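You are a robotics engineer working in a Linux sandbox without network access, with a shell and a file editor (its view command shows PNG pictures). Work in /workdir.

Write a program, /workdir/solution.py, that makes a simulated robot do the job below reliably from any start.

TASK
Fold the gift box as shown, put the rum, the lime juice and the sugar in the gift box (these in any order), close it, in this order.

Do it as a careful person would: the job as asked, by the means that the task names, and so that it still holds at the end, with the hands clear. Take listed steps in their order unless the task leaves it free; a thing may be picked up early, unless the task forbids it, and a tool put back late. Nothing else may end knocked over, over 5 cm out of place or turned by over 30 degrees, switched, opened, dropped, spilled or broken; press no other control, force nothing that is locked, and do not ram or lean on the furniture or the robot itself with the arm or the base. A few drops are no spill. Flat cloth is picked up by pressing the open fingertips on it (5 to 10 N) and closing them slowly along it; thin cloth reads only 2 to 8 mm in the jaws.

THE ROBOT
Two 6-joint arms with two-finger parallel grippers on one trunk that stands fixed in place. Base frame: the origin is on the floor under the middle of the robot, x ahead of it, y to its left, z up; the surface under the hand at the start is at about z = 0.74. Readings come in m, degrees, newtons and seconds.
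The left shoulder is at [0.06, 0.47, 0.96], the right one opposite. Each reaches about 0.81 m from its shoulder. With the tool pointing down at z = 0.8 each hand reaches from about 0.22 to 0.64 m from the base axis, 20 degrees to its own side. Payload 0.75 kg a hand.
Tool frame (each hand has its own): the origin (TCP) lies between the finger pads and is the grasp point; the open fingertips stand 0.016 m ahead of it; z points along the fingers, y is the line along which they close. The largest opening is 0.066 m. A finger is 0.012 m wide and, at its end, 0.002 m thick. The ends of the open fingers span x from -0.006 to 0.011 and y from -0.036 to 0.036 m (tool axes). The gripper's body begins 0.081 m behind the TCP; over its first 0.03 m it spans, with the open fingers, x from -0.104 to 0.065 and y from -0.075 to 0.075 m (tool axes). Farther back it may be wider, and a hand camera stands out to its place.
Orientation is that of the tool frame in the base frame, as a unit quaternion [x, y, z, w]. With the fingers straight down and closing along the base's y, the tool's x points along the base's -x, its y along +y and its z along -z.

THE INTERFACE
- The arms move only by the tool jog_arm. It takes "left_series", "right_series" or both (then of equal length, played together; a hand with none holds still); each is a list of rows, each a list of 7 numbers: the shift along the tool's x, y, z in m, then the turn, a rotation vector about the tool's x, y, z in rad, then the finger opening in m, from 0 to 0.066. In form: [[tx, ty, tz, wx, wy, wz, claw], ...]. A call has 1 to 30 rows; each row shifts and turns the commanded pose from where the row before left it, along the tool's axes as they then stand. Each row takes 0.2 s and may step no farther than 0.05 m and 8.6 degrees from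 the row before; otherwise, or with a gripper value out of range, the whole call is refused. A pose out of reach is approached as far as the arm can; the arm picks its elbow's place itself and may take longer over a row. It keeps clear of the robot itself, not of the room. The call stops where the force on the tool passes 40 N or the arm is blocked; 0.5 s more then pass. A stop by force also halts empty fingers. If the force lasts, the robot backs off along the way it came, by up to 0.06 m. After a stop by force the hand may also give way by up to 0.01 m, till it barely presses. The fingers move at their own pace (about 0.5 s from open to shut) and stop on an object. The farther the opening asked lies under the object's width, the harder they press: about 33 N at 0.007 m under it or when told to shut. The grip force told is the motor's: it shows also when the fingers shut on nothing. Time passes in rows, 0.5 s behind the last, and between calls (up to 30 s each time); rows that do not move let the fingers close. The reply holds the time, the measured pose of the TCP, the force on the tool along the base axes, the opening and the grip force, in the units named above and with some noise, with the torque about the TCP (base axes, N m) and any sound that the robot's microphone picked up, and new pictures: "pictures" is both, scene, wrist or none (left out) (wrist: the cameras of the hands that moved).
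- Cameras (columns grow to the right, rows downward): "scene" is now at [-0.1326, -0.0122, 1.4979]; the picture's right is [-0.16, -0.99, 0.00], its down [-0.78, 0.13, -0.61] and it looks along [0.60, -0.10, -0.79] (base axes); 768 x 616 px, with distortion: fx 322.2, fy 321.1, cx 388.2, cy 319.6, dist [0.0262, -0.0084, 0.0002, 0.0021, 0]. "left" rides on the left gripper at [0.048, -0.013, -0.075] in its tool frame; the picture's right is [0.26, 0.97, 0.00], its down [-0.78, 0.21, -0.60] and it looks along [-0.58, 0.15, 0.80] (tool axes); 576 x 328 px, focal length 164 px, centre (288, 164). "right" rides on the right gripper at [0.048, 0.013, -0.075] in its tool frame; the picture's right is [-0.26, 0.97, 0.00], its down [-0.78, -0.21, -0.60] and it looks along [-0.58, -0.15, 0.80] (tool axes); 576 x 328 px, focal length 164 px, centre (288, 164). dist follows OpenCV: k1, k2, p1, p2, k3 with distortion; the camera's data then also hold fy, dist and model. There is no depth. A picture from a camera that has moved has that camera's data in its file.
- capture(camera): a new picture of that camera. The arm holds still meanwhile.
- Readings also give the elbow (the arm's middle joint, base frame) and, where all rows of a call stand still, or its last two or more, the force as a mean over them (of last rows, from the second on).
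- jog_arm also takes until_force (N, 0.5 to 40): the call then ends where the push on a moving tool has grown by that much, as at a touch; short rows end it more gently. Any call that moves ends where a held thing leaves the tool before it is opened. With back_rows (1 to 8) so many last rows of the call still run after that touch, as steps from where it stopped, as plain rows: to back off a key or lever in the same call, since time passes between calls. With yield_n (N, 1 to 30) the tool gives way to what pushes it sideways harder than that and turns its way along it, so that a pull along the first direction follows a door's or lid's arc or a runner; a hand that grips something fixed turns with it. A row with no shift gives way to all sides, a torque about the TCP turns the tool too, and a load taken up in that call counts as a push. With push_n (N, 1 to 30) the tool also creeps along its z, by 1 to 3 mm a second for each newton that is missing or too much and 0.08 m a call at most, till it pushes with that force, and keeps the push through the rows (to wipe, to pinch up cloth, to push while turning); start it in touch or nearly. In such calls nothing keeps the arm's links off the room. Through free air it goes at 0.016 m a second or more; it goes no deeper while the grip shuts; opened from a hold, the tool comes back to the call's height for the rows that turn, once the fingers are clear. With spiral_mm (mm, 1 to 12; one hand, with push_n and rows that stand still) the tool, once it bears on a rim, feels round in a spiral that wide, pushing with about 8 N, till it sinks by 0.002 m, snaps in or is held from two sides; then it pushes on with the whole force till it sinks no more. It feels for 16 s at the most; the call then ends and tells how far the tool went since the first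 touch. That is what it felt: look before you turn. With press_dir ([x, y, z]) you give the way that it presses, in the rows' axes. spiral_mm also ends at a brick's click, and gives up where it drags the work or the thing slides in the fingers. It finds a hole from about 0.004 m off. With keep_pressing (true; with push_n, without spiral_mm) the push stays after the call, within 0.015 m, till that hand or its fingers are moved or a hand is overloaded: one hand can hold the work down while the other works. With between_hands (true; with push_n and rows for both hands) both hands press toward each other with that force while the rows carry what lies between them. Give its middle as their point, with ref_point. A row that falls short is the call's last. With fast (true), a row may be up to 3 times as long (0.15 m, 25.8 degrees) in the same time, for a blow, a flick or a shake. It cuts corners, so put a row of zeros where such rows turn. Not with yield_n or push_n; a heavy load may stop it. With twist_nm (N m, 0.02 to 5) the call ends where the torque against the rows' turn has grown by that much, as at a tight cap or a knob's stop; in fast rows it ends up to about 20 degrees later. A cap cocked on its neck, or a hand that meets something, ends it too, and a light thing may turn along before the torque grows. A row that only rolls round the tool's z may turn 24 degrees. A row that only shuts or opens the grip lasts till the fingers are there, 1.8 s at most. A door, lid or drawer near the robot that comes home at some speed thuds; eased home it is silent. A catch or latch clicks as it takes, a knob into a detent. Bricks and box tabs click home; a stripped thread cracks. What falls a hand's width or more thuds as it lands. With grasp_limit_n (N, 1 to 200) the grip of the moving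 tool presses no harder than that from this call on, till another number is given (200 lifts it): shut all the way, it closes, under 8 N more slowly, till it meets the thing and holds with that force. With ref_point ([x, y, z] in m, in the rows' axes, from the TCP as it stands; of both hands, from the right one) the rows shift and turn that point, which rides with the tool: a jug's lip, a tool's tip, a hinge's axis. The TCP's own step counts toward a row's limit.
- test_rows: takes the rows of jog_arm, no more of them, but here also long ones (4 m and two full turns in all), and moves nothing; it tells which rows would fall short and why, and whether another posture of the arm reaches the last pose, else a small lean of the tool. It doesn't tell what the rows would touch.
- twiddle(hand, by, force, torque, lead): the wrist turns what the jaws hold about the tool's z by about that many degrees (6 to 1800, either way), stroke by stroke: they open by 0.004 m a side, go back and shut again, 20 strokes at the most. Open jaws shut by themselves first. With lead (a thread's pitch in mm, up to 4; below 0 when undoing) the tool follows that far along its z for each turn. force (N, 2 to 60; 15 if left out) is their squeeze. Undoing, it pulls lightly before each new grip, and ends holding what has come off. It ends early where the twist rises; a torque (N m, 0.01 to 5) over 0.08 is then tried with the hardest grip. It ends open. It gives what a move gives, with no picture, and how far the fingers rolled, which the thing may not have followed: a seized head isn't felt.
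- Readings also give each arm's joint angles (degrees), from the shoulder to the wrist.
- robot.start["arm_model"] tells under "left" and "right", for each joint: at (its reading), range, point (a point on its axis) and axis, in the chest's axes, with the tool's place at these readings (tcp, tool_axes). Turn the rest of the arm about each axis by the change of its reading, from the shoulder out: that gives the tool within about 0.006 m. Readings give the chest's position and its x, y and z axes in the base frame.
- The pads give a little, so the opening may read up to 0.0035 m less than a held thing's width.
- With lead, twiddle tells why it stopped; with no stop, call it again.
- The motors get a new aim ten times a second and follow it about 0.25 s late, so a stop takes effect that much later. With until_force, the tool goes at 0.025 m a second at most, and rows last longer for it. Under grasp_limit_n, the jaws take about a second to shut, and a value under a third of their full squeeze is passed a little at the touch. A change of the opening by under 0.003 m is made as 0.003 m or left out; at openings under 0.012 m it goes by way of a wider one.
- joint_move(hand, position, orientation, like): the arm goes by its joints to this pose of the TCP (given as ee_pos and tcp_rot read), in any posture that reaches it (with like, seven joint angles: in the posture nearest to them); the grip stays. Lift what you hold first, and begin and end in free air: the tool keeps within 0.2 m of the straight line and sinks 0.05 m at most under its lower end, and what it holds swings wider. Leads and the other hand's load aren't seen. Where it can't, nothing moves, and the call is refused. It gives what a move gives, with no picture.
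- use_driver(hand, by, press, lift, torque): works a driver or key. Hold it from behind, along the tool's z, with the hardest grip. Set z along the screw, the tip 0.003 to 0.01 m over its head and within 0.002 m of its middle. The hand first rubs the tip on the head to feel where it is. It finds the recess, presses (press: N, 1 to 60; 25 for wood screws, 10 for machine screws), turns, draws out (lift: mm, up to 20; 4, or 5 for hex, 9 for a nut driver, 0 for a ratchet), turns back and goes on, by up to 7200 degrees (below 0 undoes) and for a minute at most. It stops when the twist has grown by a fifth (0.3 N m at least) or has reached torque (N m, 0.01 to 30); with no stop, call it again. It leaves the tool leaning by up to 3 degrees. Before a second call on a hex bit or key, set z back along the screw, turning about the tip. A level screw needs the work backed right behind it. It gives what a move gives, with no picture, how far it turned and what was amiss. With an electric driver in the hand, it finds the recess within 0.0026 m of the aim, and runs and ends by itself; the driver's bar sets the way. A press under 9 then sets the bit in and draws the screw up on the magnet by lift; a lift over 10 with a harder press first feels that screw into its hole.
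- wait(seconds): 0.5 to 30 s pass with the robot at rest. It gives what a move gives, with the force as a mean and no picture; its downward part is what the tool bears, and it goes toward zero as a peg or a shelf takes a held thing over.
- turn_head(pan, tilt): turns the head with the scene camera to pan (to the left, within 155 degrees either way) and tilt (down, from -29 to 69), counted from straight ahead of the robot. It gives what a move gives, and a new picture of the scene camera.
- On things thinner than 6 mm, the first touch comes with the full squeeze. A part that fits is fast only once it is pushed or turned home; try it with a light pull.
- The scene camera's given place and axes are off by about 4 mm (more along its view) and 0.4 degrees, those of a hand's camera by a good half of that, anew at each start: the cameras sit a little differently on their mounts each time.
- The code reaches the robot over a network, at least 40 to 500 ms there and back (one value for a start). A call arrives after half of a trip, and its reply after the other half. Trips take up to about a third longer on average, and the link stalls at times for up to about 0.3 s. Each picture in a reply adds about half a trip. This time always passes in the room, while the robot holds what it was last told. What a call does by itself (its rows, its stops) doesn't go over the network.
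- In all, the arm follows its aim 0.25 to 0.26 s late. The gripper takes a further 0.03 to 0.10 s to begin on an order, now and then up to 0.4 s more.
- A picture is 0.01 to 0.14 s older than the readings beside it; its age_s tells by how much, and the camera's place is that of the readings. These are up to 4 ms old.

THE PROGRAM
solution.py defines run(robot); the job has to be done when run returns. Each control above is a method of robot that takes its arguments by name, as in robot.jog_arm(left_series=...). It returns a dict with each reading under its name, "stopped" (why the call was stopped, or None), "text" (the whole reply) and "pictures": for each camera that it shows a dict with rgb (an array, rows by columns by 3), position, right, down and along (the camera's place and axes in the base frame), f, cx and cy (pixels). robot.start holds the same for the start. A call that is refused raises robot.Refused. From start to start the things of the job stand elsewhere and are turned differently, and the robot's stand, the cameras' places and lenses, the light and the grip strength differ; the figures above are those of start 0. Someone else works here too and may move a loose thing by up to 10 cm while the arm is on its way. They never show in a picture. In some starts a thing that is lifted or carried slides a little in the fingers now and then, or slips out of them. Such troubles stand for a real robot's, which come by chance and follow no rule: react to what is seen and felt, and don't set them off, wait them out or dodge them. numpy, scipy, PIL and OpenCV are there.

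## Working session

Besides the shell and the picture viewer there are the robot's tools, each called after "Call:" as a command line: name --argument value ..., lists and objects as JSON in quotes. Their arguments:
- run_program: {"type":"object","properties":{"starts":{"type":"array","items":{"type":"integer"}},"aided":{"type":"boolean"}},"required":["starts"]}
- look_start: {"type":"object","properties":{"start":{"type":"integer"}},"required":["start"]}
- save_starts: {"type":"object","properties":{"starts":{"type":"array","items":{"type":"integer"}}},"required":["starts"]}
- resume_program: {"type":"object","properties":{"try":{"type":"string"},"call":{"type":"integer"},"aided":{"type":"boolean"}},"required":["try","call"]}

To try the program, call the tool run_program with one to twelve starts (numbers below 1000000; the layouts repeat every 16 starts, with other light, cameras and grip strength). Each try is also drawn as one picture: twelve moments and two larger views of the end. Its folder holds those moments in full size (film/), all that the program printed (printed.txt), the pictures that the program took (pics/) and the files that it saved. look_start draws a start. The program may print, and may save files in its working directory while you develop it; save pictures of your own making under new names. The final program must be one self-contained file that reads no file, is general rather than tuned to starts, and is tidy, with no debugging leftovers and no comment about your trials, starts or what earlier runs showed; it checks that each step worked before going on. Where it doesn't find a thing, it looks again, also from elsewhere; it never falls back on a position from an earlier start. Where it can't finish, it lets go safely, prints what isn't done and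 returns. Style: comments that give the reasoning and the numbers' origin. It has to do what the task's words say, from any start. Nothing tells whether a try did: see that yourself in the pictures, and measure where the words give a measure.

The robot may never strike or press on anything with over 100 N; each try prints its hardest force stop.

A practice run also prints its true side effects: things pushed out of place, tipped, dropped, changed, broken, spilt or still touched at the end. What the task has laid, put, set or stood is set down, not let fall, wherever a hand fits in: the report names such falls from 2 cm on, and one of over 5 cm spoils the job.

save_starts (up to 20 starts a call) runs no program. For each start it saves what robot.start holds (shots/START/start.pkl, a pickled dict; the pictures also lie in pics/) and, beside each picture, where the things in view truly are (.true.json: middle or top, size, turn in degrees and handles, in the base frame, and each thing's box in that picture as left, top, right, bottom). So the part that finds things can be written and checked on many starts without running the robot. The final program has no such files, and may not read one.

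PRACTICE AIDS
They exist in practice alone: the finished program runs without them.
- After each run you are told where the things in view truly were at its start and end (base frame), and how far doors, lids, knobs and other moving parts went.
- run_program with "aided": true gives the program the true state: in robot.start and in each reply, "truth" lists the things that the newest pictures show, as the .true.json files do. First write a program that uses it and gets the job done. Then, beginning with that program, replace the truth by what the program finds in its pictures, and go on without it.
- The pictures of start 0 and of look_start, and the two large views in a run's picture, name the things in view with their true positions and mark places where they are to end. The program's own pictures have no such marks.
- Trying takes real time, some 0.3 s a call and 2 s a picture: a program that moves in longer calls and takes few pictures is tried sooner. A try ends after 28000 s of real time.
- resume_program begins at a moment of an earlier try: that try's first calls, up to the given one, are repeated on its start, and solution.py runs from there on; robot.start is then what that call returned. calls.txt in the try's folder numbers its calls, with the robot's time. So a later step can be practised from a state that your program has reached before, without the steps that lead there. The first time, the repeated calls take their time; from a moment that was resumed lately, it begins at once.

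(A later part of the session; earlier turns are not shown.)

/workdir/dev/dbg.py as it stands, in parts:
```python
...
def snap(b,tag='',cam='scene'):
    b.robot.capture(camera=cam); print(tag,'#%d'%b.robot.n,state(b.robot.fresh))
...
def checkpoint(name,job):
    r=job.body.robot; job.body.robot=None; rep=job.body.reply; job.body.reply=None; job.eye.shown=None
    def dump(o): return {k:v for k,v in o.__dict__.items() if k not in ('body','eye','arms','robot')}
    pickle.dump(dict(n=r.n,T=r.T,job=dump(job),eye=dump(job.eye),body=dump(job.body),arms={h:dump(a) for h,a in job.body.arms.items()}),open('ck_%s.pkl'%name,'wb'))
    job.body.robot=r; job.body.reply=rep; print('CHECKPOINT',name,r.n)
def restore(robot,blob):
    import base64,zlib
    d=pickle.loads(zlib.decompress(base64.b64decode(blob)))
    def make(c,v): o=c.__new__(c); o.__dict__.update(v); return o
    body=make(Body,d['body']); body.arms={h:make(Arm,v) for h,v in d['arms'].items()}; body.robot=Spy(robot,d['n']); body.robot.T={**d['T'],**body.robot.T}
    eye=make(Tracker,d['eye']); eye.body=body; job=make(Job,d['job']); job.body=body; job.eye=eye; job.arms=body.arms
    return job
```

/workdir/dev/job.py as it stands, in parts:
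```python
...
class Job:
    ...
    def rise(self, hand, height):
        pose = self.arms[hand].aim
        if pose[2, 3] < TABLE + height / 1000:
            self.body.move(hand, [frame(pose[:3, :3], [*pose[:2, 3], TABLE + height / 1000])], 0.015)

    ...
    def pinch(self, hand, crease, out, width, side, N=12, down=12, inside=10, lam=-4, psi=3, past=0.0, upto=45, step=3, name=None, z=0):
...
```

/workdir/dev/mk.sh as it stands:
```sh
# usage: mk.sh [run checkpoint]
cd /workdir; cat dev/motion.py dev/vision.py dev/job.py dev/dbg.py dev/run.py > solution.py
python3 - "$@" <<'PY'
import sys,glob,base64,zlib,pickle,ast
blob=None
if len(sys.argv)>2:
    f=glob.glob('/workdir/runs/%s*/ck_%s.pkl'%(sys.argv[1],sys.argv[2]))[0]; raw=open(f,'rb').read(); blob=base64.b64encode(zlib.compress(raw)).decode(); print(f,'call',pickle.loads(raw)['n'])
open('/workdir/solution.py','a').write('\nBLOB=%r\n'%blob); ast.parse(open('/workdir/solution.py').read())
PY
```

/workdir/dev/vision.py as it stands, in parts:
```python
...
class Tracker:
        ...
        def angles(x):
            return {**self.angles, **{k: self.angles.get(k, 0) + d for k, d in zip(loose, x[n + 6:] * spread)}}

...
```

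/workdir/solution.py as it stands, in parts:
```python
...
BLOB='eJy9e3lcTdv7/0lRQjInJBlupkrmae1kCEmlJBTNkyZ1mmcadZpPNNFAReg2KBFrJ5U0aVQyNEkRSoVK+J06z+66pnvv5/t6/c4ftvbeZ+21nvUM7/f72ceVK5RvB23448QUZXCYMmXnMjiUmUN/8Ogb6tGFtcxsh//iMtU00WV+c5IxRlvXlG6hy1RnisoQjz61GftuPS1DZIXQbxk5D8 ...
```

Call:
resume_program --try "037_start9" --call 31 --aided true

```text
start 9: the program ran to its end; ended at 186 s after 70 calls; force stops 0; side effects: none; picture: runs/038_start9/film.png
truly, at the start (base frame, m): gift box middle [0.406, 0.096, 0.741], turned 180.0 degrees; rum middle [0.667, 0.404, 0.751], turned 123.0 degrees; gift box inside top [0.405, 0.094, 0.743], turned 180.0 degrees; lime juice middle [0.609, -0.444, 0.75], turned 69.0 degrees; sugar middle [0.325, -0.393, 0.751], turned -136.0 degrees; gift box front wall middle [0.406, 0.219, 0.741], turned to -0.0 degrees (shut 90.0, open 0.0); gift box wall top middle [0.407, 0.249, 0.741], turned to -0.0 degrees (shut 90.0, open 0.0); gift box right front ear middle [0.288, 0.219, 0.741], turned to -0.0 degrees (shut 90.0, open 0.0); gift box inner wall middle [0.407, 0.278, 0.741], turned to -0.0 degrees (shut 90.0, open 0.0); gift box right side middle [0.287, 0.097, 0.741], turned to 0.0 degrees (shut 90.0, open 0.0); gift box left front ear middle [0.524, 0.217, 0.741], turned to -0.0 degrees (shut 90.0, open 0.0); gift box right lid wing middle [0.296, -0.148, 0.741], turned to 0.0 degrees (shut 90.0, open 0.0); gift box left side middle [0.524, 0.095, 0.741], turned to 0.0 degrees (shut 90.0, open 0.0); gift box lid middle [0.404, -0.145, 0.741], turned to 0.0 degrees (shut 90.0, open 0.0); gift box right back ear middle [0.287, -0.026, 0.741], turned to 0.0 degrees (shut 90.0, open 0.0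); gift box back wall middle [0.405, -0.027, 0.741], turned to -0.0 degrees (shut 90.0, open 0.0)
truly, at the end (base frame, m): gift box middle [0.423, 0.094, 0.741], turned 177.0 degrees; rum middle [0.667, 0.404, 0.751], turned 123.0 degrees; gift box inside top [0.423, 0.093, 0.743], turned 177.0 degrees; lime juice middle [0.609, -0.444, 0.75], turned 69.0 degrees; sugar middle [0.325, -0.393, 0.751], turned -136.0 degrees; gift box right side middle [0.305, 0.1, 0.742], turned to 0.2 degrees (shut 90.0, open 0.0); gift box right front ear middle [0.311, 0.222, 0.742], turned to 0.6 degrees (shut 90.0, open 0.0); gift box right back ear middle [0.299, -0.023, 0.742], turned to 0.2 degrees (shut 90.0, open 0.0); gift box front wall middle [0.429, 0.217, 0.742], turned to 0.1 degrees (shut 90.0, open 0.0); gift box wall top middle [0.43, 0.247, 0.742], turned to -0.0 degrees (shut 90.0, open 0.0); gift box back wall middle [0.417, -0.029, 0.741], turned to 0.0 degrees (shut 90.0, open 0.0); gift box inner wall middle [0.431, 0.277, 0.742], turned to 0.0 degrees (shut 90.0, open 0.0); gift box left side middle [0.541, 0.089, 0.742], turned to 0.1 degrees (shut 90.0, open 0.0); gift box right lid wing middle [0.303, -0.145, 0.742], turned to 0.1 degrees (shut 90.0, open 0.0); gift box left back ear middle [0.535, -0.034, 0.742], turned to 0.3 degrees (shut 90.0, open 0.0); gift box lid flap middle [0.406, -0.26, 0.741], turned to 0.0 degrees (shut 90.0, open 0.0)
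truly, parts that move: gift box front wall turns from 90 (shut) to 0 (open) degrees: -0 at the start, -0 to 0.1 on the way, 0.1 at the end; gift box wall top turns from 90 (shut) to 0 (open) degrees: -0 at the start, -0 to -0 on the way, -0 at the end; gift box right front ear turns from 90 (shut) to 0 (open) degrees: -0 at the start, -0 to 1 on the way, 0.6 at the end; gift box inner wall turns from 90 (shut) to 0 (open) degrees: -0 at the start, -0 to -0 on the way, 0 at the end; gift box right side turns from 90 (shut) to 0 (open) degrees: 0 at the start, -0.2 to 13.1 on the way, 0.2 at the end; gift box left front ear turns from 90 (shut) to 0 (open) degrees: -0 at the start, -0 to 0.1 on the way, 0 at the end; gift box right lid wing turns from 90 (shut) to 0 (open) degrees: 0 at the start, 0 to 0.1 on the way, 0.1 at the end; gift box left side turns from 90 (shut) to 0 (open) degrees: 0 at the start, 0 to 0.1 on the way, 0.1 at the end
{'N': 12, 'down': 12, 'lam': 12, 'psi': 3}
('left', 180, 184, 0.5, True) touch [ 1.3 -2.3  6.4] 1.2 set [ 1.3 -1.9  5.4] 0.0 [-4.9  8.6 26. ] shut [-1.  -1.9  3.2] -0.6 57.7 [-5.6  5.2 28.9]
   3:57.7,-0.1 6:57.4,-0.2 9:57.4,-0.4 12:57.1,-0.4 14:43.1,-0.7
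   held #45 box [0.404, 0.096, 0.741] 180.0 t0 nFE1
row 1 (row 1: the arm can't take that pose from this posture; short by 0.0 m and 3.0 degrees)
{'N': 12, 'down': 12, 'lam': 0.1, 'psi': 0}
('left', 171, 201, 1.7, True) touch [-3.2  0.2  1.4] 0.4 set [-4.4  0.8  1.2] -0.4 [ 11.  -14.5  25.2] shut [-3.6  3.   1.2] -0.2 59.9 [ 7.8 -7.2 22.8]
   4:59.6,-0.5 7:59.4,-0.8 10:59.4,-0.9 14:47.0,-1.6
   held #60 box [0.402, 0.096, 0.741] 179.0 t0 nFE1
row 1 (row 1: the arm can't take that pose from this posture; short by 0.0 m and 4.0 degrees)
{'N': 12, 'down': 12, 'lam': -10, 'psi': 3}
('left', 151, 193, 1.3, True) touch [-1.2  0.9  5.2] 1.5 set [-1.1  0.3  3.3] -1.5 [-1.5  7.2 19.8] shut [-9.8 -1.1  2.5] -2.2 42.0 [-5.3  0.5 28.2]
   4:32.5,-0.6
   held #71 box [0.401, 0.1, 0.742] 179.0 t0 nFE1
row 1 (row 1: the arm can't take that pose from this posture; short by 0.0 m and 3.0 degrees)
{'N': 17, 'down': 15, 'lam': -4, 'psi': 3}
('left', 181, 202, 1.4, True) touch [-1.3  1.8  2.1] 1.1 set [-1.1  1.   1.5] -1.2 [-10.1  15.4  24.4] shut [0.3 0.2 1.5] -0.9 62.2 [-7.9 11.  23.9]
   5:62.2,-0.3 8:59.4,0.7 12:51.2,2.2
   held #85 box [0.411, 0.097, 0.741] 178.0 t0 nFE1 nS11
{'N': 22, 'down': 17, 'lam': -4, 'psi': 3}
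('left', 177, 200, 1.7, True) touch [-1.   1.2  2.2] 1.2 set [-0.8  0.6  1.4] -1.1 [-8.3 12.  24.5] shut [0.2 0.2 1.7] -1.2 62.4 [-6.4  9.4 27. ]
   5:60.2,0.4 9:54.3,1.1
   held #98 box [0.417, 0.095, 0.741] 177.0 t0 nFE1 nS8
 #101 box [0.423, 0.094, 0.741] 177.0 t0 nFE1
```

```bash
cd /workdir && cat > dev/run.py <<'EOF'
def run(robot):
    j=restore(robot,BLOB); b=j.body
    try:
        j.pinch('left',[-112,93.1,0],V,58.4,1,N=9,down=11,lam=2,psi=2,upto=50,step=5)
        snap(b); j.eye.angles['near front ear']=20; j.eye.unsure['near front ear']=8
        checkpoint('ear',j)
        j.pinch('left',[-91.5,108,0],-U,52,-1,N=10,down=12,lam=0.1,psi=0,upto=48,step=4,past=0.5)
    except Stop as e: print(e); j.rise('left',60)
    snap(b)
EOF
sh dev/mk.sh 037 cal
```

```text
/workdir/runs/037_start9/ck_cal.pkl call 31
```

Call:
resume_program --try "037_start9" --call 31 --aided true

```text
start 9: the program ran to its end; ended at 134 s after 44 calls; force stops 0; side effects: none; picture: runs/039_start9/film.png
truly, at the start (base frame, m): gift box middle [0.406, 0.096, 0.741], turned 180.0 degrees; rum middle [0.667, 0.404, 0.751], turned 123.0 degrees; gift box inside top [0.405, 0.094, 0.743], turned 180.0 degrees; lime juice middle [0.609, -0.444, 0.75], turned 69.0 degrees; sugar middle [0.325, -0.393, 0.751], turned -136.0 degrees; gift box front wall middle [0.406, 0.219, 0.741], turned to -0.0 degrees (shut 90.0, open 0.0); gift box wall top middle [0.407, 0.249, 0.741], turned to -0.0 degrees (shut 90.0, open 0.0); gift box right front ear middle [0.288, 0.219, 0.741], turned to -0.0 degrees (shut 90.0, open 0.0); gift box inner wall middle [0.407, 0.278, 0.741], turned to -0.0 degrees (shut 90.0, open 0.0); gift box right side middle [0.287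, 0.097, 0.741], turned to 0.0 degrees (shut 90.0, open 0.0); gift box left front ear middle [0.524, 0.217, 0.741], turned to -0.0 degrees (shut 90.0, open 0.0); gift box right lid wing middle [0.296, -0.148, 0.741], turned to 0.0 degrees (shut 90.0, open 0.0); gift box left side middle [0.524, 0.095, 0.741], turned to 0.0 degrees (shut 90.0, open 0.0); gift box lid middle [0.404, -0.145, 0.741], turned to 0.0 degrees (shut 90.0, open 0.0); gift box right back ear middle [0.287, -0.026, 0.741], turned to 0.0 degrees (shut 90.0, open 0.0); gift box back wall middle [0.405, -0.027, 0.741], turned to -0.0 degrees (shut 90.0, open 0.0)
truly, at the end (base frame, m): gift box middle [0.396, 0.074, 0.742], turned 171.0 degrees; rum middle [0.667, 0.404, 0.751], turned 123.0 degrees; gift box inside top [0.396, 0.072, 0.743], turned 171.0 degrees; lime juice middle [0.609, -0.444, 0.75], turned 69.0 degrees; sugar middle [0.325, -0.393, 0.751], turned -136.0 degrees; gift box right front ear middle [0.303, 0.21, 0.76], turned to 23.3 degrees (shut 90.0, open 0.0); gift box front wall middle [0.416, 0.196, 0.742], turned to 0.0 degrees (shut 90.0, open 0.0); gift box wall top middle [0.42, 0.225, 0.742], turned to 0.5 degrees (shut 90.0, open 0.0); gift box right side middle [0.281, 0.092, 0.749], turned to 17.3 degrees (shut 90.0, open 0.0); gift box inner wall middle [0.425, 0.254, 0.742], turned to 0.0 degrees (shut 90.0, open 0.0); gift box left front ear middle [0.532, 0.176, 0.742], turned to 0.8 degrees (shut 90.0, open 0.0); gift box right back ear middle [0.262, -0.029, 0.749], turned to -0.2 degrees (shut 90.0, open 0.0); gift box left side middle [0.513, 0.055, 0.742], turned to 0.1 degrees (shut 90.0, open 0.0); gift box back wall middle [0.377, -0.048, 0.742], turned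 to -0.0 degrees (shut 90.0, open 0.0); gift box lid flap middle [0.34, -0.276, 0.742], turned to 0.1 degrees (shut 90.0, open 0.0); gift box left back ear middle [0.493, -0.066, 0.742], turned to -0.0 degrees (shut 90.0, open 0.0)
truly, parts that move: gift box front wall turns from 90 (shut) to 0 (open) degrees: -0 at the start, -0 to 0.9 on the way, 0 at the end; gift box wall top turns from 90 (shut) to 0 (open) degrees: -0 at the start, -0 to 0.5 on the way, 0.5 at the end; gift box right front ear turns from 90 (shut) to 0 (open) degrees: -0 at the start, -0 to 50.5 on the way, 23.3 at the end; gift box inner wall turns from 90 (shut) to 0 (open) degrees: -0 at the start, -0 to -0 on the way, 0 at the end; gift box right side turns from 90 (shut) to 0 (open) degrees: 0 at the start, -0.1 to 40.3 on the way, 17.3 at the end; gift box left front ear turns from 90 (shut) to 0 (open) degrees: -0 at the start, -0 to 0.9 on the way, 0.8 at the end; gift box right lid wing turns from 90 (shut) to 0 (open) degrees: 0 at the start, 0 to 0 on the way, 0 at the end; gift box left side turns from 90 (shut) to 0 (open) degrees: 0 at the start, 0 to 0.1 on the way, 0.1 at the end
('left', 102, 116, 1.0, True) touch [1.9 0.6 2.2] 0.9 set [2.  1.  1.2] -0.0 [-4.6  2.6 18.4] shut [2.  0.8 1.2] -0.1 61.6 [-5.4  3.3 20.3]
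   5:61.6,0.2 10:61.3,0.2 15:61.3,0.2 20:61.0,0.1 25:60.5,0.2 30:59.9,-0.0 35:59.6,0.1 40:58.2,-0.1 46:56.8,0.1 50:56.8,-0.0
   held #50 box [0.405, 0.097, 0.742] 179.0 t0 nFE50
 #53 box [0.407, 0.093, 0.758] 179.0 t6 nFE22 nS1
CHECKPOINT ear 53
('left', 238, 292, 7.7, True) touch [-0.8  2.3  2. ] 0.9 set [-1.2  2.4  1.4] -0.5 [-6.6  7.2 18.8] shut [0.7 2.2 1.1] -0.4 60.8 [-3.5  5.2 21.7]
   4:60.5,-0.3 8:60.2,-0.4 12:59.9,-0.2 16:59.6,-0.4 20:59.1,-0.6 24:58.5,-1.1 29:57.4,-0.9 33:54.6,-0.8 37:52.9,-0.8 41:51.0,-0.6
   held #72 box [0.389, 0.078, 0.743] 172.0 t1 FW1 fFE1 nFE34 nS40 BW-1
 #75 box [0.396, 0.074, 0.742] 171.0 t0 fFE1 nFE23 nS17
```

```bash
cd /workdir; ls dev runs | tail -80; cat dev/mk.sh; cat dev/motion.py
```

```text
dev:
an1.py
an2.py
an3.py
an4.py
an5.py
an6.py
base0.py
dbg.py
exp.py
exp_old.py
geo.py
job.py
kin0.py
mk.sh
motion.py
motion_old.py
off.py
pr.sh
run.py
sheet.py
vision.py

runs:
002_start0
003_start9
004_start9
005_start9
006_start9
007_start9
008_start9
009_start9
010_start2
011_start2
012_start2
013_start2
014_start2
015_start2
016_start2
017_start2
018_start2
019_start2
020_start2
021_start2
022_start2
023_start2
024_start2
025_start2
026_start2
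027_start2
028_start2
029_start2
030_start8
031_start0
032_start7
033_start7
034_start7
035_start7
036_start0
036_start5
037_start9
038_start9
039_start9
# usage: mk.sh [run checkpoint]
cd /workdir; cat dev/motion.py dev/vision.py dev/job.py dev/dbg.py dev/run.py > solution.py
python3 - "$@" <<'PY'
import sys,glob,base64,zlib,pickle,ast
blob=None
if len(sys.argv)>2:
    f=glob.glob('/workdir/runs/%s*/ck_%s.pkl'%(sys.argv[1],sys.argv[2]))[0]; raw=open(f,'rb').read(); blob=base64.b64encode(zlib.compress(raw)).decode(); print(f,'call',pickle.loads(raw)['n'])
open('/workdir/solution.py','a').write('\nBLOB=%r\n'%blob); ast.parse(open('/workdir/solution.py').read())
PY
import numpy as np
import cv2
from scipy.spatial.transform import Rotation

HANDS = ("left", "right")
TABLE = 0.74
TIP = 0.016
OPEN = 0.066


def turn(vec):
    """Rotation matrix of a rotation vector."""
    return cv2.Rodrigues(np.asarray(vec, float))[0]


def turn_between(a, b):
    """Rotation vector (outer axes) that takes orientation a to orientation b."""
    return Rotation.from_matrix(b @ a.T).as_rotvec()


def unit(v):
    v = np.asarray(v, float)
    return v / np.linalg.norm(v)


def frame(rot=np.eye(3), pos=(0, 0, 0)):
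    m = np.eye(4)
    m[:3, :3], m[:3, 3] = rot, pos
    return m


def inverse(m):
    return frame(m[:3, :3].T, -m[:3, :3].T @ m[:3, 3])


def apply(m, points):
    return np.asarray(points, float) @ m[:3, :3].T + m[:3, 3]


def blend(a, b, s):
    return frame(turn(s * turn_between(a[:3, :3], b[:3, :3])) @ a[:3, :3], a[:3, 3] + s * (b[:3, 3] - a[:3, 3]))


def gap(a, b):
    return np.linalg.norm(a[:3, 3] - b[:3, 3]), np.degrees(np.linalg.norm(turn_between(a[:3, :3], b[:3, :3])))


TO_TIP = frame(pos=(0, 0, TIP))
MOVING = [0, 1, 3, 4, 5, 6]
STIFFNESS = np.array([155.0, 155, 155, 80, 80, 80])


class Stop(Exception):
    """A step can't go on as planned."""


class Arm:
    """Kinematics of one arm; all poses are those of the point between the fingertips."""

    def __init__(self, name, start):
        self.name = name
        model, chest = start["arm_model"][name], np.array(start["chest position"])
        self.axes = np.array([unit(model["axis"][j]) for j in MOVING])
        self.points = np.array(model["point"])[MOVING] + chest
        self.q0 = np.radians(model["at"])[MOVING]
        self.limits = np.radians(model["range"])[MOVING]
        u, _, vt = np.linalg.svd(np.array(model["tool_axes"]).T)
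        self.home = frame(u @ vt, np.array(model["tcp"]) + chest) @ TO_TIP
        self.error = np.zeros(6)
        self.friction = np.radians([[0, -0.4, 0, 0, -0.2, 0], [0.2, 1.15, 0.58, 0.25, 0.35, 0.25]]).T.copy()
        self.doubt = np.tile(np.diag(np.radians([0.5, 0.15]) ** 2), (6, 1, 1))
        self.read(start)
        self.resync()
        self.opening = float(np.clip(self.width, 0, OPEN))

    def read(self, reply):
        n = self.name
        self.reading = frame(Rotation.from_quat(reply[n + "_tcp_rot"]).as_matrix(), reply[n + "_ee_pos"]) @ TO_TIP
        self.q = self.solve(self.reading, np.radians(reply[n + "_joint angles"])[MOVING])[0]
        self.width = reply[n + "_gripper_width"]
        self.force = np.array(reply[n + "_contact_force"])

    def resync(self):
        """The robot now commands the pose that it measures."""
        self.command, self.goal = self.reading.copy(), self.q.copy()
        self.slack, self.load, self.travel = np.zeros((3, 6))

    @property
    def pose(self):
        return self.forward(self.q + self.error)[0]

    @property
    def aim(self):
        return self.forward(self.goal + self.error)[0]

    def forward(self, q):
        rot, pos, axes, points = np.eye(3), np.zeros(3), [], []
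        for axis, point, angle in zip(self.axes, self.points, q - self.q0):
            axes.append(rot @ axis)
            points.append(rot @ point + pos)
            step = turn(axis * angle)
            pos = pos + rot @ (point - step @ point)
            rot = rot @ step
        pose, axes, points = frame(rot, pos) @ self.home, np.array(axes), np.array(points)
        return pose, np.vstack([np.cross(axes, pose[:3, 3] - points).T, axes.T]), points

    def solve(self, pose, q, rounds=40):
        for _ in range(rounds):
            now, jac, _ = self.forward(q)
            miss = np.r_[pose[:3, 3] - now[:3, 3], cv2.Rodrigues(pose[:3, :3] @ now[:3, :3].T)[0].ravel()]
            if np.abs(miss).max() < 2e-5:
                break
            step = np.linalg.solve(jac.T @ jac + 1e-5 * np.eye(6), jac.T @ miss)
            q = np.clip(q + step * min(1, 0.3 / np.abs(step).max()), *self.limits.T)
        return q, np.abs(miss).max()

    def posture(self, pose):
        """True joint angles for a pose, with the elbow up and the wrist bent down; None if out of reach."""
        for roll in (0, 2, -2):
            q, miss = self.solve(pose, np.array([0.7, 0.5, 1.7, 0, 0.9, roll]))
            if miss < 1e-3 and q[4] > 0 and abs(q[3]) < 2.3:
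                return q
        return None

    def follow(self, poses, q):
        """True joint angles along these poses, going on from q."""
        path = []
        for pose in poses:
            q, miss = self.solve(pose, q)
            if miss > 2e-3:
                raise Stop(f"the {self.name} hand can't reach {pose[:3, 3].round(3)}")
            path.append(q)
        return path

    def lead(self, path, forces):
        """Commands that make the joints follow this path and the tips push with these forces."""
        commands = []
        for q, force in zip(path, forces):
            step, load = q - self.error - self.goal, self.forward(q)[1][:3].T @ force / STIFFNESS
            self.slack = np.clip(self.slack + 12 * step + 3 * (load - self.load), -self.friction[:, 1], self.friction[:, 1])
            self.travel = np.where(step * self.travel >= 0, self.travel, 0) + step
            self.goal, self.load = q - self.error, load
            commands.append(self.forward(self.goal + self.friction[:, 0] + self.slack + load)[0])
        return commands

    def learn(self, moved):
        """After a move through free air, what each joint lags is its friction plus its unbalanced weight."""
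        lag = self.solve(self.command, self.q)[0] - self.q
        for j in range(6):
            self.doubt[j] += np.diag(np.radians([0.3, 0.03]) ** 2) * min(1.0, moved / 0.15)
            if abs(self.travel[j]) < np.radians(1.0) or (j in (3, 5) and abs(self.q[4]) < 0.25):
                continue
            seen = np.array([1.0, np.sign(self.travel[j])])
            gain = self.doubt[j] @ seen / (seen @ self.doubt[j] @ seen + np.radians(0.13) ** 2)
            self.friction[j] += gain * (lag[j] - seen @ self.friction[j])
            self.doubt[j] -= np.outer(gain, seen @ self.doubt[j])
        self.friction[:, 1] = np.maximum(self.friction[:, 1], np.radians(0.05))

    def rows(self, commands):
        rows, last = [], self.command @ inverse(TO_TIP)
        for command in commands:
            now = command @ inverse(TO_TIP)
            step = inverse(last) @ now
            rows.append([*map(float, step[:3, 3]), *map(float, Rotation.from_matrix(step[:3, :3]).as_rotvec()), self.opening])
            last = now
        return rows


def sample(start, waypoints, step, step_deg=6.0):
    poses = []
    for end in waypoints:
        dist, angle = gap(start, end)
        n = max(1, int(np.ceil(max(dist / step, angle / step_deg) - 1e-6)))
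        poses += [blend(start, end, (i + 1) / n) for i in range(n)]
        start = end
    return poses


class Body:
    def __init__(self, robot):
        self.robot = robot
        self.arms = {h: Arm(h, robot.start) for h in HANDS}

    def take(self, reply):
        self.reply = reply
        for arm in self.arms.values():
            arm.read(reply)
        if reply["stopped"]:
            for arm in self.arms.values():
                arm.resync()
            raise Stop(reply["stopped"])
        for key in reply:
            if "out of reach" in key:
                print(reply[key])
            if "sound" in key and reply[key]:
                print(key, reply[key])

    def play(self, hand, commands, **options):
        arm = self.arms[hand]
        commands = sample(arm.command, commands, 0.04, 8.0)
        for i in range(0, len(commands), 30):
            rows = arm.rows(commands[i:i + 30])
            arm.command = commands[i:i + 30][-1]
            self.take(self.robot.jog_arm(**{hand + "_series": rows}, **options))

    def move(self, hand, waypoints, step=0.02, opening=None, push=None, **options):
        """Along straight lines; push is a force (base axes) or a function of the pose that gives one."""
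        arm = self.arms[hand]
        poses = sample(arm.aim, waypoints, step)
        moved = gap(arm.aim, poses[-1])[0]
        if opening is not None:
            arm.opening = float(opening)
        forces = [np.zeros(3) if push is None else push(p) if callable(push) else np.array(push, float) for p in poses]
        self.play(hand, arm.lead(arm.follow(poses, arm.goal + arm.error), forces), **options)
        if push is None:
            arm.learn(moved)

    def swing(self, hand, pose, opening=None):
        """Through free air by the joints, which can't run into the wrist's singular pose or a joint's end."""
        arm = self.arms[hand]
        start, end = arm.goal + arm.error, arm.posture(pose)
        if end is None:
            raise Stop(f"the {hand} hand can't reach {pose[:3, 3].round(3)}")
        moved = gap(arm.aim, pose)[0]
        n = int(max(moved / 0.025, np.abs(end - start).max() / 0.1)) + 2
        if opening is not None:
            arm.opening = float(opening)
        ease = np.sin(np.linspace(0, np.pi / 2, n + 1)[1:])
        self.play(hand, arm.lead([start + s * (end - start) for s in ease], np.zeros((n, 3))))
        arm.learn(moved)

    def press(self, hand, force, rows=4, **options):
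        """Lean on what the tips touch with this force (base axes), without dragging it."""
        arm = self.arms[hand]
        arm.goal = arm.q.copy()
        goal = arm.lead([arm.q + arm.error], [np.array(force, float)])[0]
        self.play(hand, [blend(arm.command, goal, (i + 1) / rows) for i in range(rows)], **options)

    def grip(self, hand, opening, rows=3, **options):
        arm = self.arms[hand]
        arm.opening = float(opening)
        self.play(hand, [arm.command] * rows, **options)
```

```bash
cd /workdir; cat dev/vision.py
```

```text
BOARD = 0.003


def mirrored(outline):
    return outline + [(-u, v) for u, v in reversed(outline)]


def blank_panels():
    """name: (parent, point of the crease, axis about which it folds up, outline), in mm."""
    panels = {
        "floor": (None, (0, 0), (1, 0), mirrored([(91.5, -96.7), (91.5, 96.7)])),
        "front wall": ("floor", (0, 96.7), (1, 0), mirrored([(91.5, 96.7), (91.5, 149.6)])),
        "wall top": ("front wall", (0, 149.6), (1, 0), mirrored([(89.5, 149.6), (89.3, 156.4)])),
        "inner wall": ("wall top", (0, 156.4), (1, 0), mirrored([(89.3, 156.4), (87, 208.4)])),
        "back wall": ("floor", (0, -96.7), (-1, 0), mirrored([(91.5, -149.6), (91.5, -96.7)])),
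        "lid": ("back wall", (0, -149.6), (-1, 0), mirrored([(87.2, -332.6), (87.2, -149.6)])),
        "flap": ("lid", (0, -332.6), (-1, 0), mirrored([(71.5, -376.6), (85.5, -332.6)])),
    }
    side = [(91.5, -93.1), (144.7, -93.1), (144.7, 93.1), (91.5, 93.1)]
    ear = [(93, 93.1), (143.5, 93.1), (143.5, 135), (135, 151.5), (93, 151.5)]
    wing = [(87.2, -330), (132.4, -312), (132.4, -207), (122, -186), (107, -167), (87.2, -154)]
    tab = [(32, 208.4), (65, 208.4), (62, 211.5), (35, 211.5)]
    for name, s in (("far", 1), ("near", -1)):
        panels[name + " side"] = ("floor", (s * 91.5, 0), (0, -s), [(s * u, v) for u, v in side])
        panels[name + " front ear"] = (name + " side", (0, 93.1), (1, 0), [(s * u, v) for u, v in ear])
        panels[name + " back ear"] = (name + " side", (0, -93.1), (-1, 0), [(s * u, -v) for u, v in ear])
        panels[name + " tab"] = ("inner wall", (0, 208.4), (1, 0), [(s * u, v) for u, v in tab])
        panels[name + " wing"] = ("lid", (s * 87.2, 0), (0, -s), [(s * u, v) for u, v in wing])
    return panels


class Panel:
    """A convex piece of board, in the coordinates of the flat blank."""

    def __init__(self, parent, crease, axis, outline):
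        self.parent = parent
        self.crease = np.array([crease[0] / 1000, crease[1] / 1000, BOARD / 2])
        self.axis = np.array([*axis, 0.0])
        corners = np.c_[np.array(outline) / 1000, np.zeros(len(outline))]
        self.corners = np.vstack([corners, corners + [0, 0, BOARD]])
        normals, offsets, rim = [[0, 0, 1], [0, 0, -1]], [BOARD, 0], []
        for a, b in zip(corners, np.roll(corners, -1, 0)):
            out = unit(np.cross(b - a, [0, 0, 1]))
            out *= np.sign(out @ (a - corners.mean(0)))
            normals.append(out)
            offsets.append(out @ a)
            n = max(1, round(np.linalg.norm(b - a) / 0.005))
            for s in (np.arange(n) + 0.5) / n:
                rim += [[a + s * (b - a) + [0, 0, z], unit(b - a), out, [0, 0, up]] for z, up in ((0, -1), (BOARD, 1))]
        self.normals, self.offsets = np.array(normals, float), np.array(offsets)
        self.rim = np.array(rim, float)

    def hit(self, origin, rays):
        """Distance along each ray to the panel; inf where it misses."""
        rate = rays @ self.normals.T
        at = (self.offsets - self.normals @ origin) / np.where(np.abs(rate) < 1e-9, 1e-9, rate)
        enter, leave = np.where(rate < 0, at, 0).max(1), np.where(rate >= 0, at, np.inf).min(1)
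        return np.where(enter < leave, enter, np.inf)


PANELS = {name: Panel(*spec) for name, spec in blank_panels().items()}


def folded(pose, angles):
    """Pose of each panel, for the floor's pose and the creases' angles (degrees)."""
    poses = {"floor": pose}
    for name, panel in PANELS.items():
        if panel.parent:
            rot = turn(panel.axis * np.radians(angles.get(name, 0.0)))
            poses[name] = poses[panel.parent] @ frame(rot, panel.crease - rot @ panel.crease)
    return poses


class View:
    """A picture with its camera."""

    def __init__(self, picture):
        u, _, vt = np.linalg.svd(np.array([picture["right"], picture["down"], picture["along"]], float).T)
        self.pose = frame(u @ vt, picture["position"])
        self.focal = np.array([picture["f"], picture.get("fy") or picture["f"]], float)
        self.centre = np.array([picture["cx"], picture["cy"]], float) - 0.5
        self.dist = np.array(picture["dist"] if picture.get("dist") is not None else np.zeros(5), float)
        self.rgb = cv2.GaussianBlur(np.asarray(picture["rgb"], np.float32), (0, 0), 0.7)
        self.size = np.array(self.rgb.shape[1::-1])

    def pixels(self, points):
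        """Pixels of points given in the camera's axes."""
        x, y = points[..., 0] / points[..., 2], points[..., 1] / points[..., 2]
        k1, k2, p1, p2, k3 = self.dist
        r2 = np.minimum(x * x + y * y, 3.0)
        grow = 1 + r2 * (k1 + r2 * (k2 + r2 * k3))
        bent = [x * grow + 2 * p1 * x * y + p2 * (r2 + 2 * x * x), y * grow + p1 * (r2 + 2 * y * y) + 2 * p2 * x * y]
        return np.stack(bent, -1) * self.focal + self.centre

    def rays(self, pixels):
        rays = np.c_[(pixels - self.centre) / self.focal, np.ones(len(pixels))]
        for _ in range(5 if self.dist.any() else 0):
            rays[:, :2] += (pixels - self.pixels(rays)) / self.focal
        return rays

    def colours(self, pixels):
        grid = pixels.reshape(len(pixels), -1, 2).astype(np.float32)
        return cv2.remap(self.rgb, grid[..., 0], grid[..., 1], cv2.INTER_LINEAR).reshape(*pixels.shape[:-1], 3)

    def inside(self, pixels, margin=1):
        return ((pixels >= margin) & (pixels <= self.size - 1 - margin)).all(-1)


def depth(poses, rays):
    """Distance to the board along rays from the origin, for panel poses in the camera's axes."""
    return np.min([PANELS[n].hit(inverse(m)[:3, 3], rays @ m[:3, :3]) for n, m in poses.items()], 0)


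def silhouette(view, poses):
    """Points of the board's outline against its background: panel names, flat places, pixels, outward normals."""
    names, places, pixels, normals = [], [], [], []
    for name, m in poses.items():
        rim = PANELS[name].rim
        point, along, out, up = apply(m, rim[:, 0]), *(rim[:, i] @ m[:3, :3].T for i in (1, 2, 3))
        # An edge is a contour where just one of its two faces looks at the camera.
        keep = ((point * out).sum(1) * (point * up).sum(1) < 0) & (point[:, 2] > 0.03)
        point, away = point[keep], np.cross(point, along)[keep]
        away *= np.sign((away * (out + up)[keep]).sum(1))[:, None]
        names += [name] * len(point)
        places.append(rim[keep, 0])
        pixels.append(view.pixels(point))
        normals.append(away[:, :2] / np.linalg.norm(away[:, :2], axis=1, keepdims=True))
    names, places, pixels, normals = np.array(names), np.vstack(places), np.vstack(pixels), np.vstack(normals)
    keep = view.inside(pixels, 4)
    for off in (1.0, 4.0):
        keep[keep] = np.isinf(depth(poses, view.rays(pixels[keep] + off * normals[keep])))
    return names[keep], places[keep], pixels[keep], normals[keep]


def find_edges(view, pixels, normals, reach):
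    """How far out along each normal the board's brown gives way to the table; nan where it doesn't."""
    offs = np.arange(-reach - 4, reach + 5.0)
    path = pixels[:, None] + offs[None, :, None] * normals[:, None]
    rgb = view.colours(path)
    light, brown = rgb.sum(2) + 1, rgb[..., 0] - rgb[..., 2]
    n = 2 * reach + 1
    before, after = (lambda a: (a[:, :n] + a[:, 1:n + 1]) / 2), (lambda a: (a[:, 7:n + 7] + a[:, 8:]) / 2)
    tint = brown / light
    seen = view.inside(path)
    good = seen[:, :n] & seen[:, 8:] & (before(tint) > 0.06) & (before(tint) - after(tint) > 0.025)
    good &= (after(light) > 0.4 * before(light)) & (before(brown) > after(brown) + 12)
    slope = np.where(good, brown[:, 3:n + 3] - brown[:, 5:n + 5], 0)
    best = (slope / (1 + (offs[4:-4] / reach) ** 2)).argmax(1)
    rows = np.arange(len(best))
    around = np.stack([brown[rows, best + 3 + k] - brown[rows, best + 5 + k] for k in (-2, -1, 0, 1, 2)], 1).clip(0) ** 2
    fine = around @ np.arange(-2, 3) / (around.sum(1) + 1e-6)
    return np.where(slope[rows, best] > 3, offs[best + 4] + fine, np.nan)


def fit(view, model, x, reaches):
    """Fits model(x) -> panel poses in the camera's axes to the outline seen; x is counted in standard deviations.

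    Returns x, its covariance and how many outline points agree, of how many that nothing dark hides."""
    info, agree, total = np.eye(len(x)), 0, 0
    for reach in reaches:
        names, places, pixels, normals = silhouette(view, model(x))
        if len(names) < 8:
            return x, np.eye(len(x)), 0, 0
        offs = find_edges(view, pixels, normals, reach)
        ok = np.isfinite(offs)
        light = np.minimum(*(view.colours(pixels + k * normals).sum(1) for k in (-3, 3)))
        total = int((ok | (light > 0.45 * np.percentile(light, 90))).sum())
        names, places, normals, goal = names[ok], places[ok], normals[ok], (pixels + offs[:, None] * normals)[ok]
        groups = {n: names == n for n in set(names)}

        def misses(x):
            poses, points = model(x), np.zeros((len(places), 3))
            for n, rows in groups.items():
                points[rows] = apply(poses[n], places[rows])
            return ((view.pixels(points) - goal) * normals).sum(1)

        miss = misses(x)
        jac = np.stack([(misses(x + d) - miss) / 1e-3 for d in np.eye(len(x)) * 1e-3], 1)
        step = np.zeros(len(x))
        for scale in np.array([1, 0.5, 0.3, 0.2, 0.2]) * max(reach, 4):
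            weight = 0.3 / (1 + ((miss + jac @ step) / scale) ** 2) ** 2 / max(1.0, scale / 2) ** 2
            info = jac.T @ (jac * weight[:, None]) + np.eye(len(x))
            step = -np.linalg.solve(info, jac.T @ (weight * miss) + x)
        x = x + step
        agree = int((np.abs(miss + jac @ step) < 1.2).sum())
    return x, np.linalg.inv(info), agree, total


def nudged(pose, x):
    """The pose shifted by x[:3] and turned about its own origin by x[3:6], in outer axes."""
    return frame(turn(x[3:6]) @ pose[:3, :3], pose[:3, 3] + x[:3])


JOINTS = {"left": slice(0, 6), "right": slice(12, 18)}
MOUNT = {"left": slice(6, 12), "right": slice(18, 24), "scene": slice(24, 30)}
BOX = slice(30, 34)


class Tracker:
    """Kalman filter over the joints' zero errors, the cameras' mounts and the box's place (x, y, z, yaw)."""

    def __init__(self, body):
        self.body = body
        hand = [np.radians(2.0)] * 6 + [0.002] * 3 + [np.radians(0.25)] * 3
        self.cov = np.diag(np.array(hand * 2 + [0.004] * 3 + [np.radians(0.4)] * 3 + [0.01, 0.01, 0.001, 0.05]) ** 2)
        self.state = np.zeros(34)
        self.state[BOX] = [0.4, 0, TABLE, 0]
        self.angles, self.unsure = {}, {}

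    @staticmethod
    def box_at(state):
        return frame(turn([0, 0, state[BOX][3]]), state[BOX][:3])

    @property
    def box(self):
        return self.box_at(self.state)

    def loosen(self, shift=0.004, yaw=0.02):
        self.cov[BOX, BOX] += np.diag([shift, shift, 0, yaw]) ** 2

    def camera(self, name, view, state):
        if name == "scene":
            return view.pose @ nudged(np.eye(4), state[MOUNT[name]])
        arm = self.body.arms[name]
        return arm.forward(arm.q + state[JOINTS[name]])[0] @ nudged(inverse(arm.reading) @ view.pose, state[MOUNT[name]])

    def capture(self, name):
        return View(self.body.robot.capture(camera=name)["pictures"][name])

    def look(self, name, view=None, tries=1):
        """Updates the estimate from a picture; tells whether the box was seen where it was thought to be."""
        view = view or self.capture(name)
        root, n, loose = np.linalg.cholesky(self.cov), len(self.state), list(self.unsure)
        spread = np.array([self.unsure[k] for k in loose])
        # Play in the joints makes each picture's camera pose a little its own.
        play = np.array([0.0006] * 3 + [0.003] * 3) * (0.2 if name == "scene" else 1)

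        def angles(x):
            return {**self.angles, **{k: self.angles.get(k, 0) + d for k, d in zip(loose, x[n + 6:] * spread)}}

        def model(x):
            state = self.state + root @ x[:n]
            return folded(inverse(nudged(self.camera(name, view, state), x[n:n + 6] * play)) @ self.box_at(state), angles(x))

        size, best = n + 6 + len(loose), None
        for i in range(tries + 1):
            guess = np.random.default_rng(i).normal(size=size) * (i > 1)
            found = fit(view, model, guess, [10, 6, 3, 3] if i == 0 else [30, 30, 20, 12, 6, 3, 3])
            best = found if best is None or found[2] > best[2] else best
            if best[2] > 0.85 * best[3]:
                break
        x, cov, agree, total = best
        good = agree >= 40 and agree > 0.6 * total
        self.last = (name, agree, total, round(float(np.linalg.norm(x)), 1), good)
        self.shown = (view, model(x))
        if good:
            self.angles = angles(x)
            self.seen = dict(zip(loose, spread * np.sqrt(np.diag(cov))[n + 6:]))
            self.state, self.cov = self.state + root @ x[:n], root @ cov[:n, :n] @ root.T
            for hand, arm in self.body.arms.items():
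                arm.error = self.state[JOINTS[hand]].copy()
        return good
```

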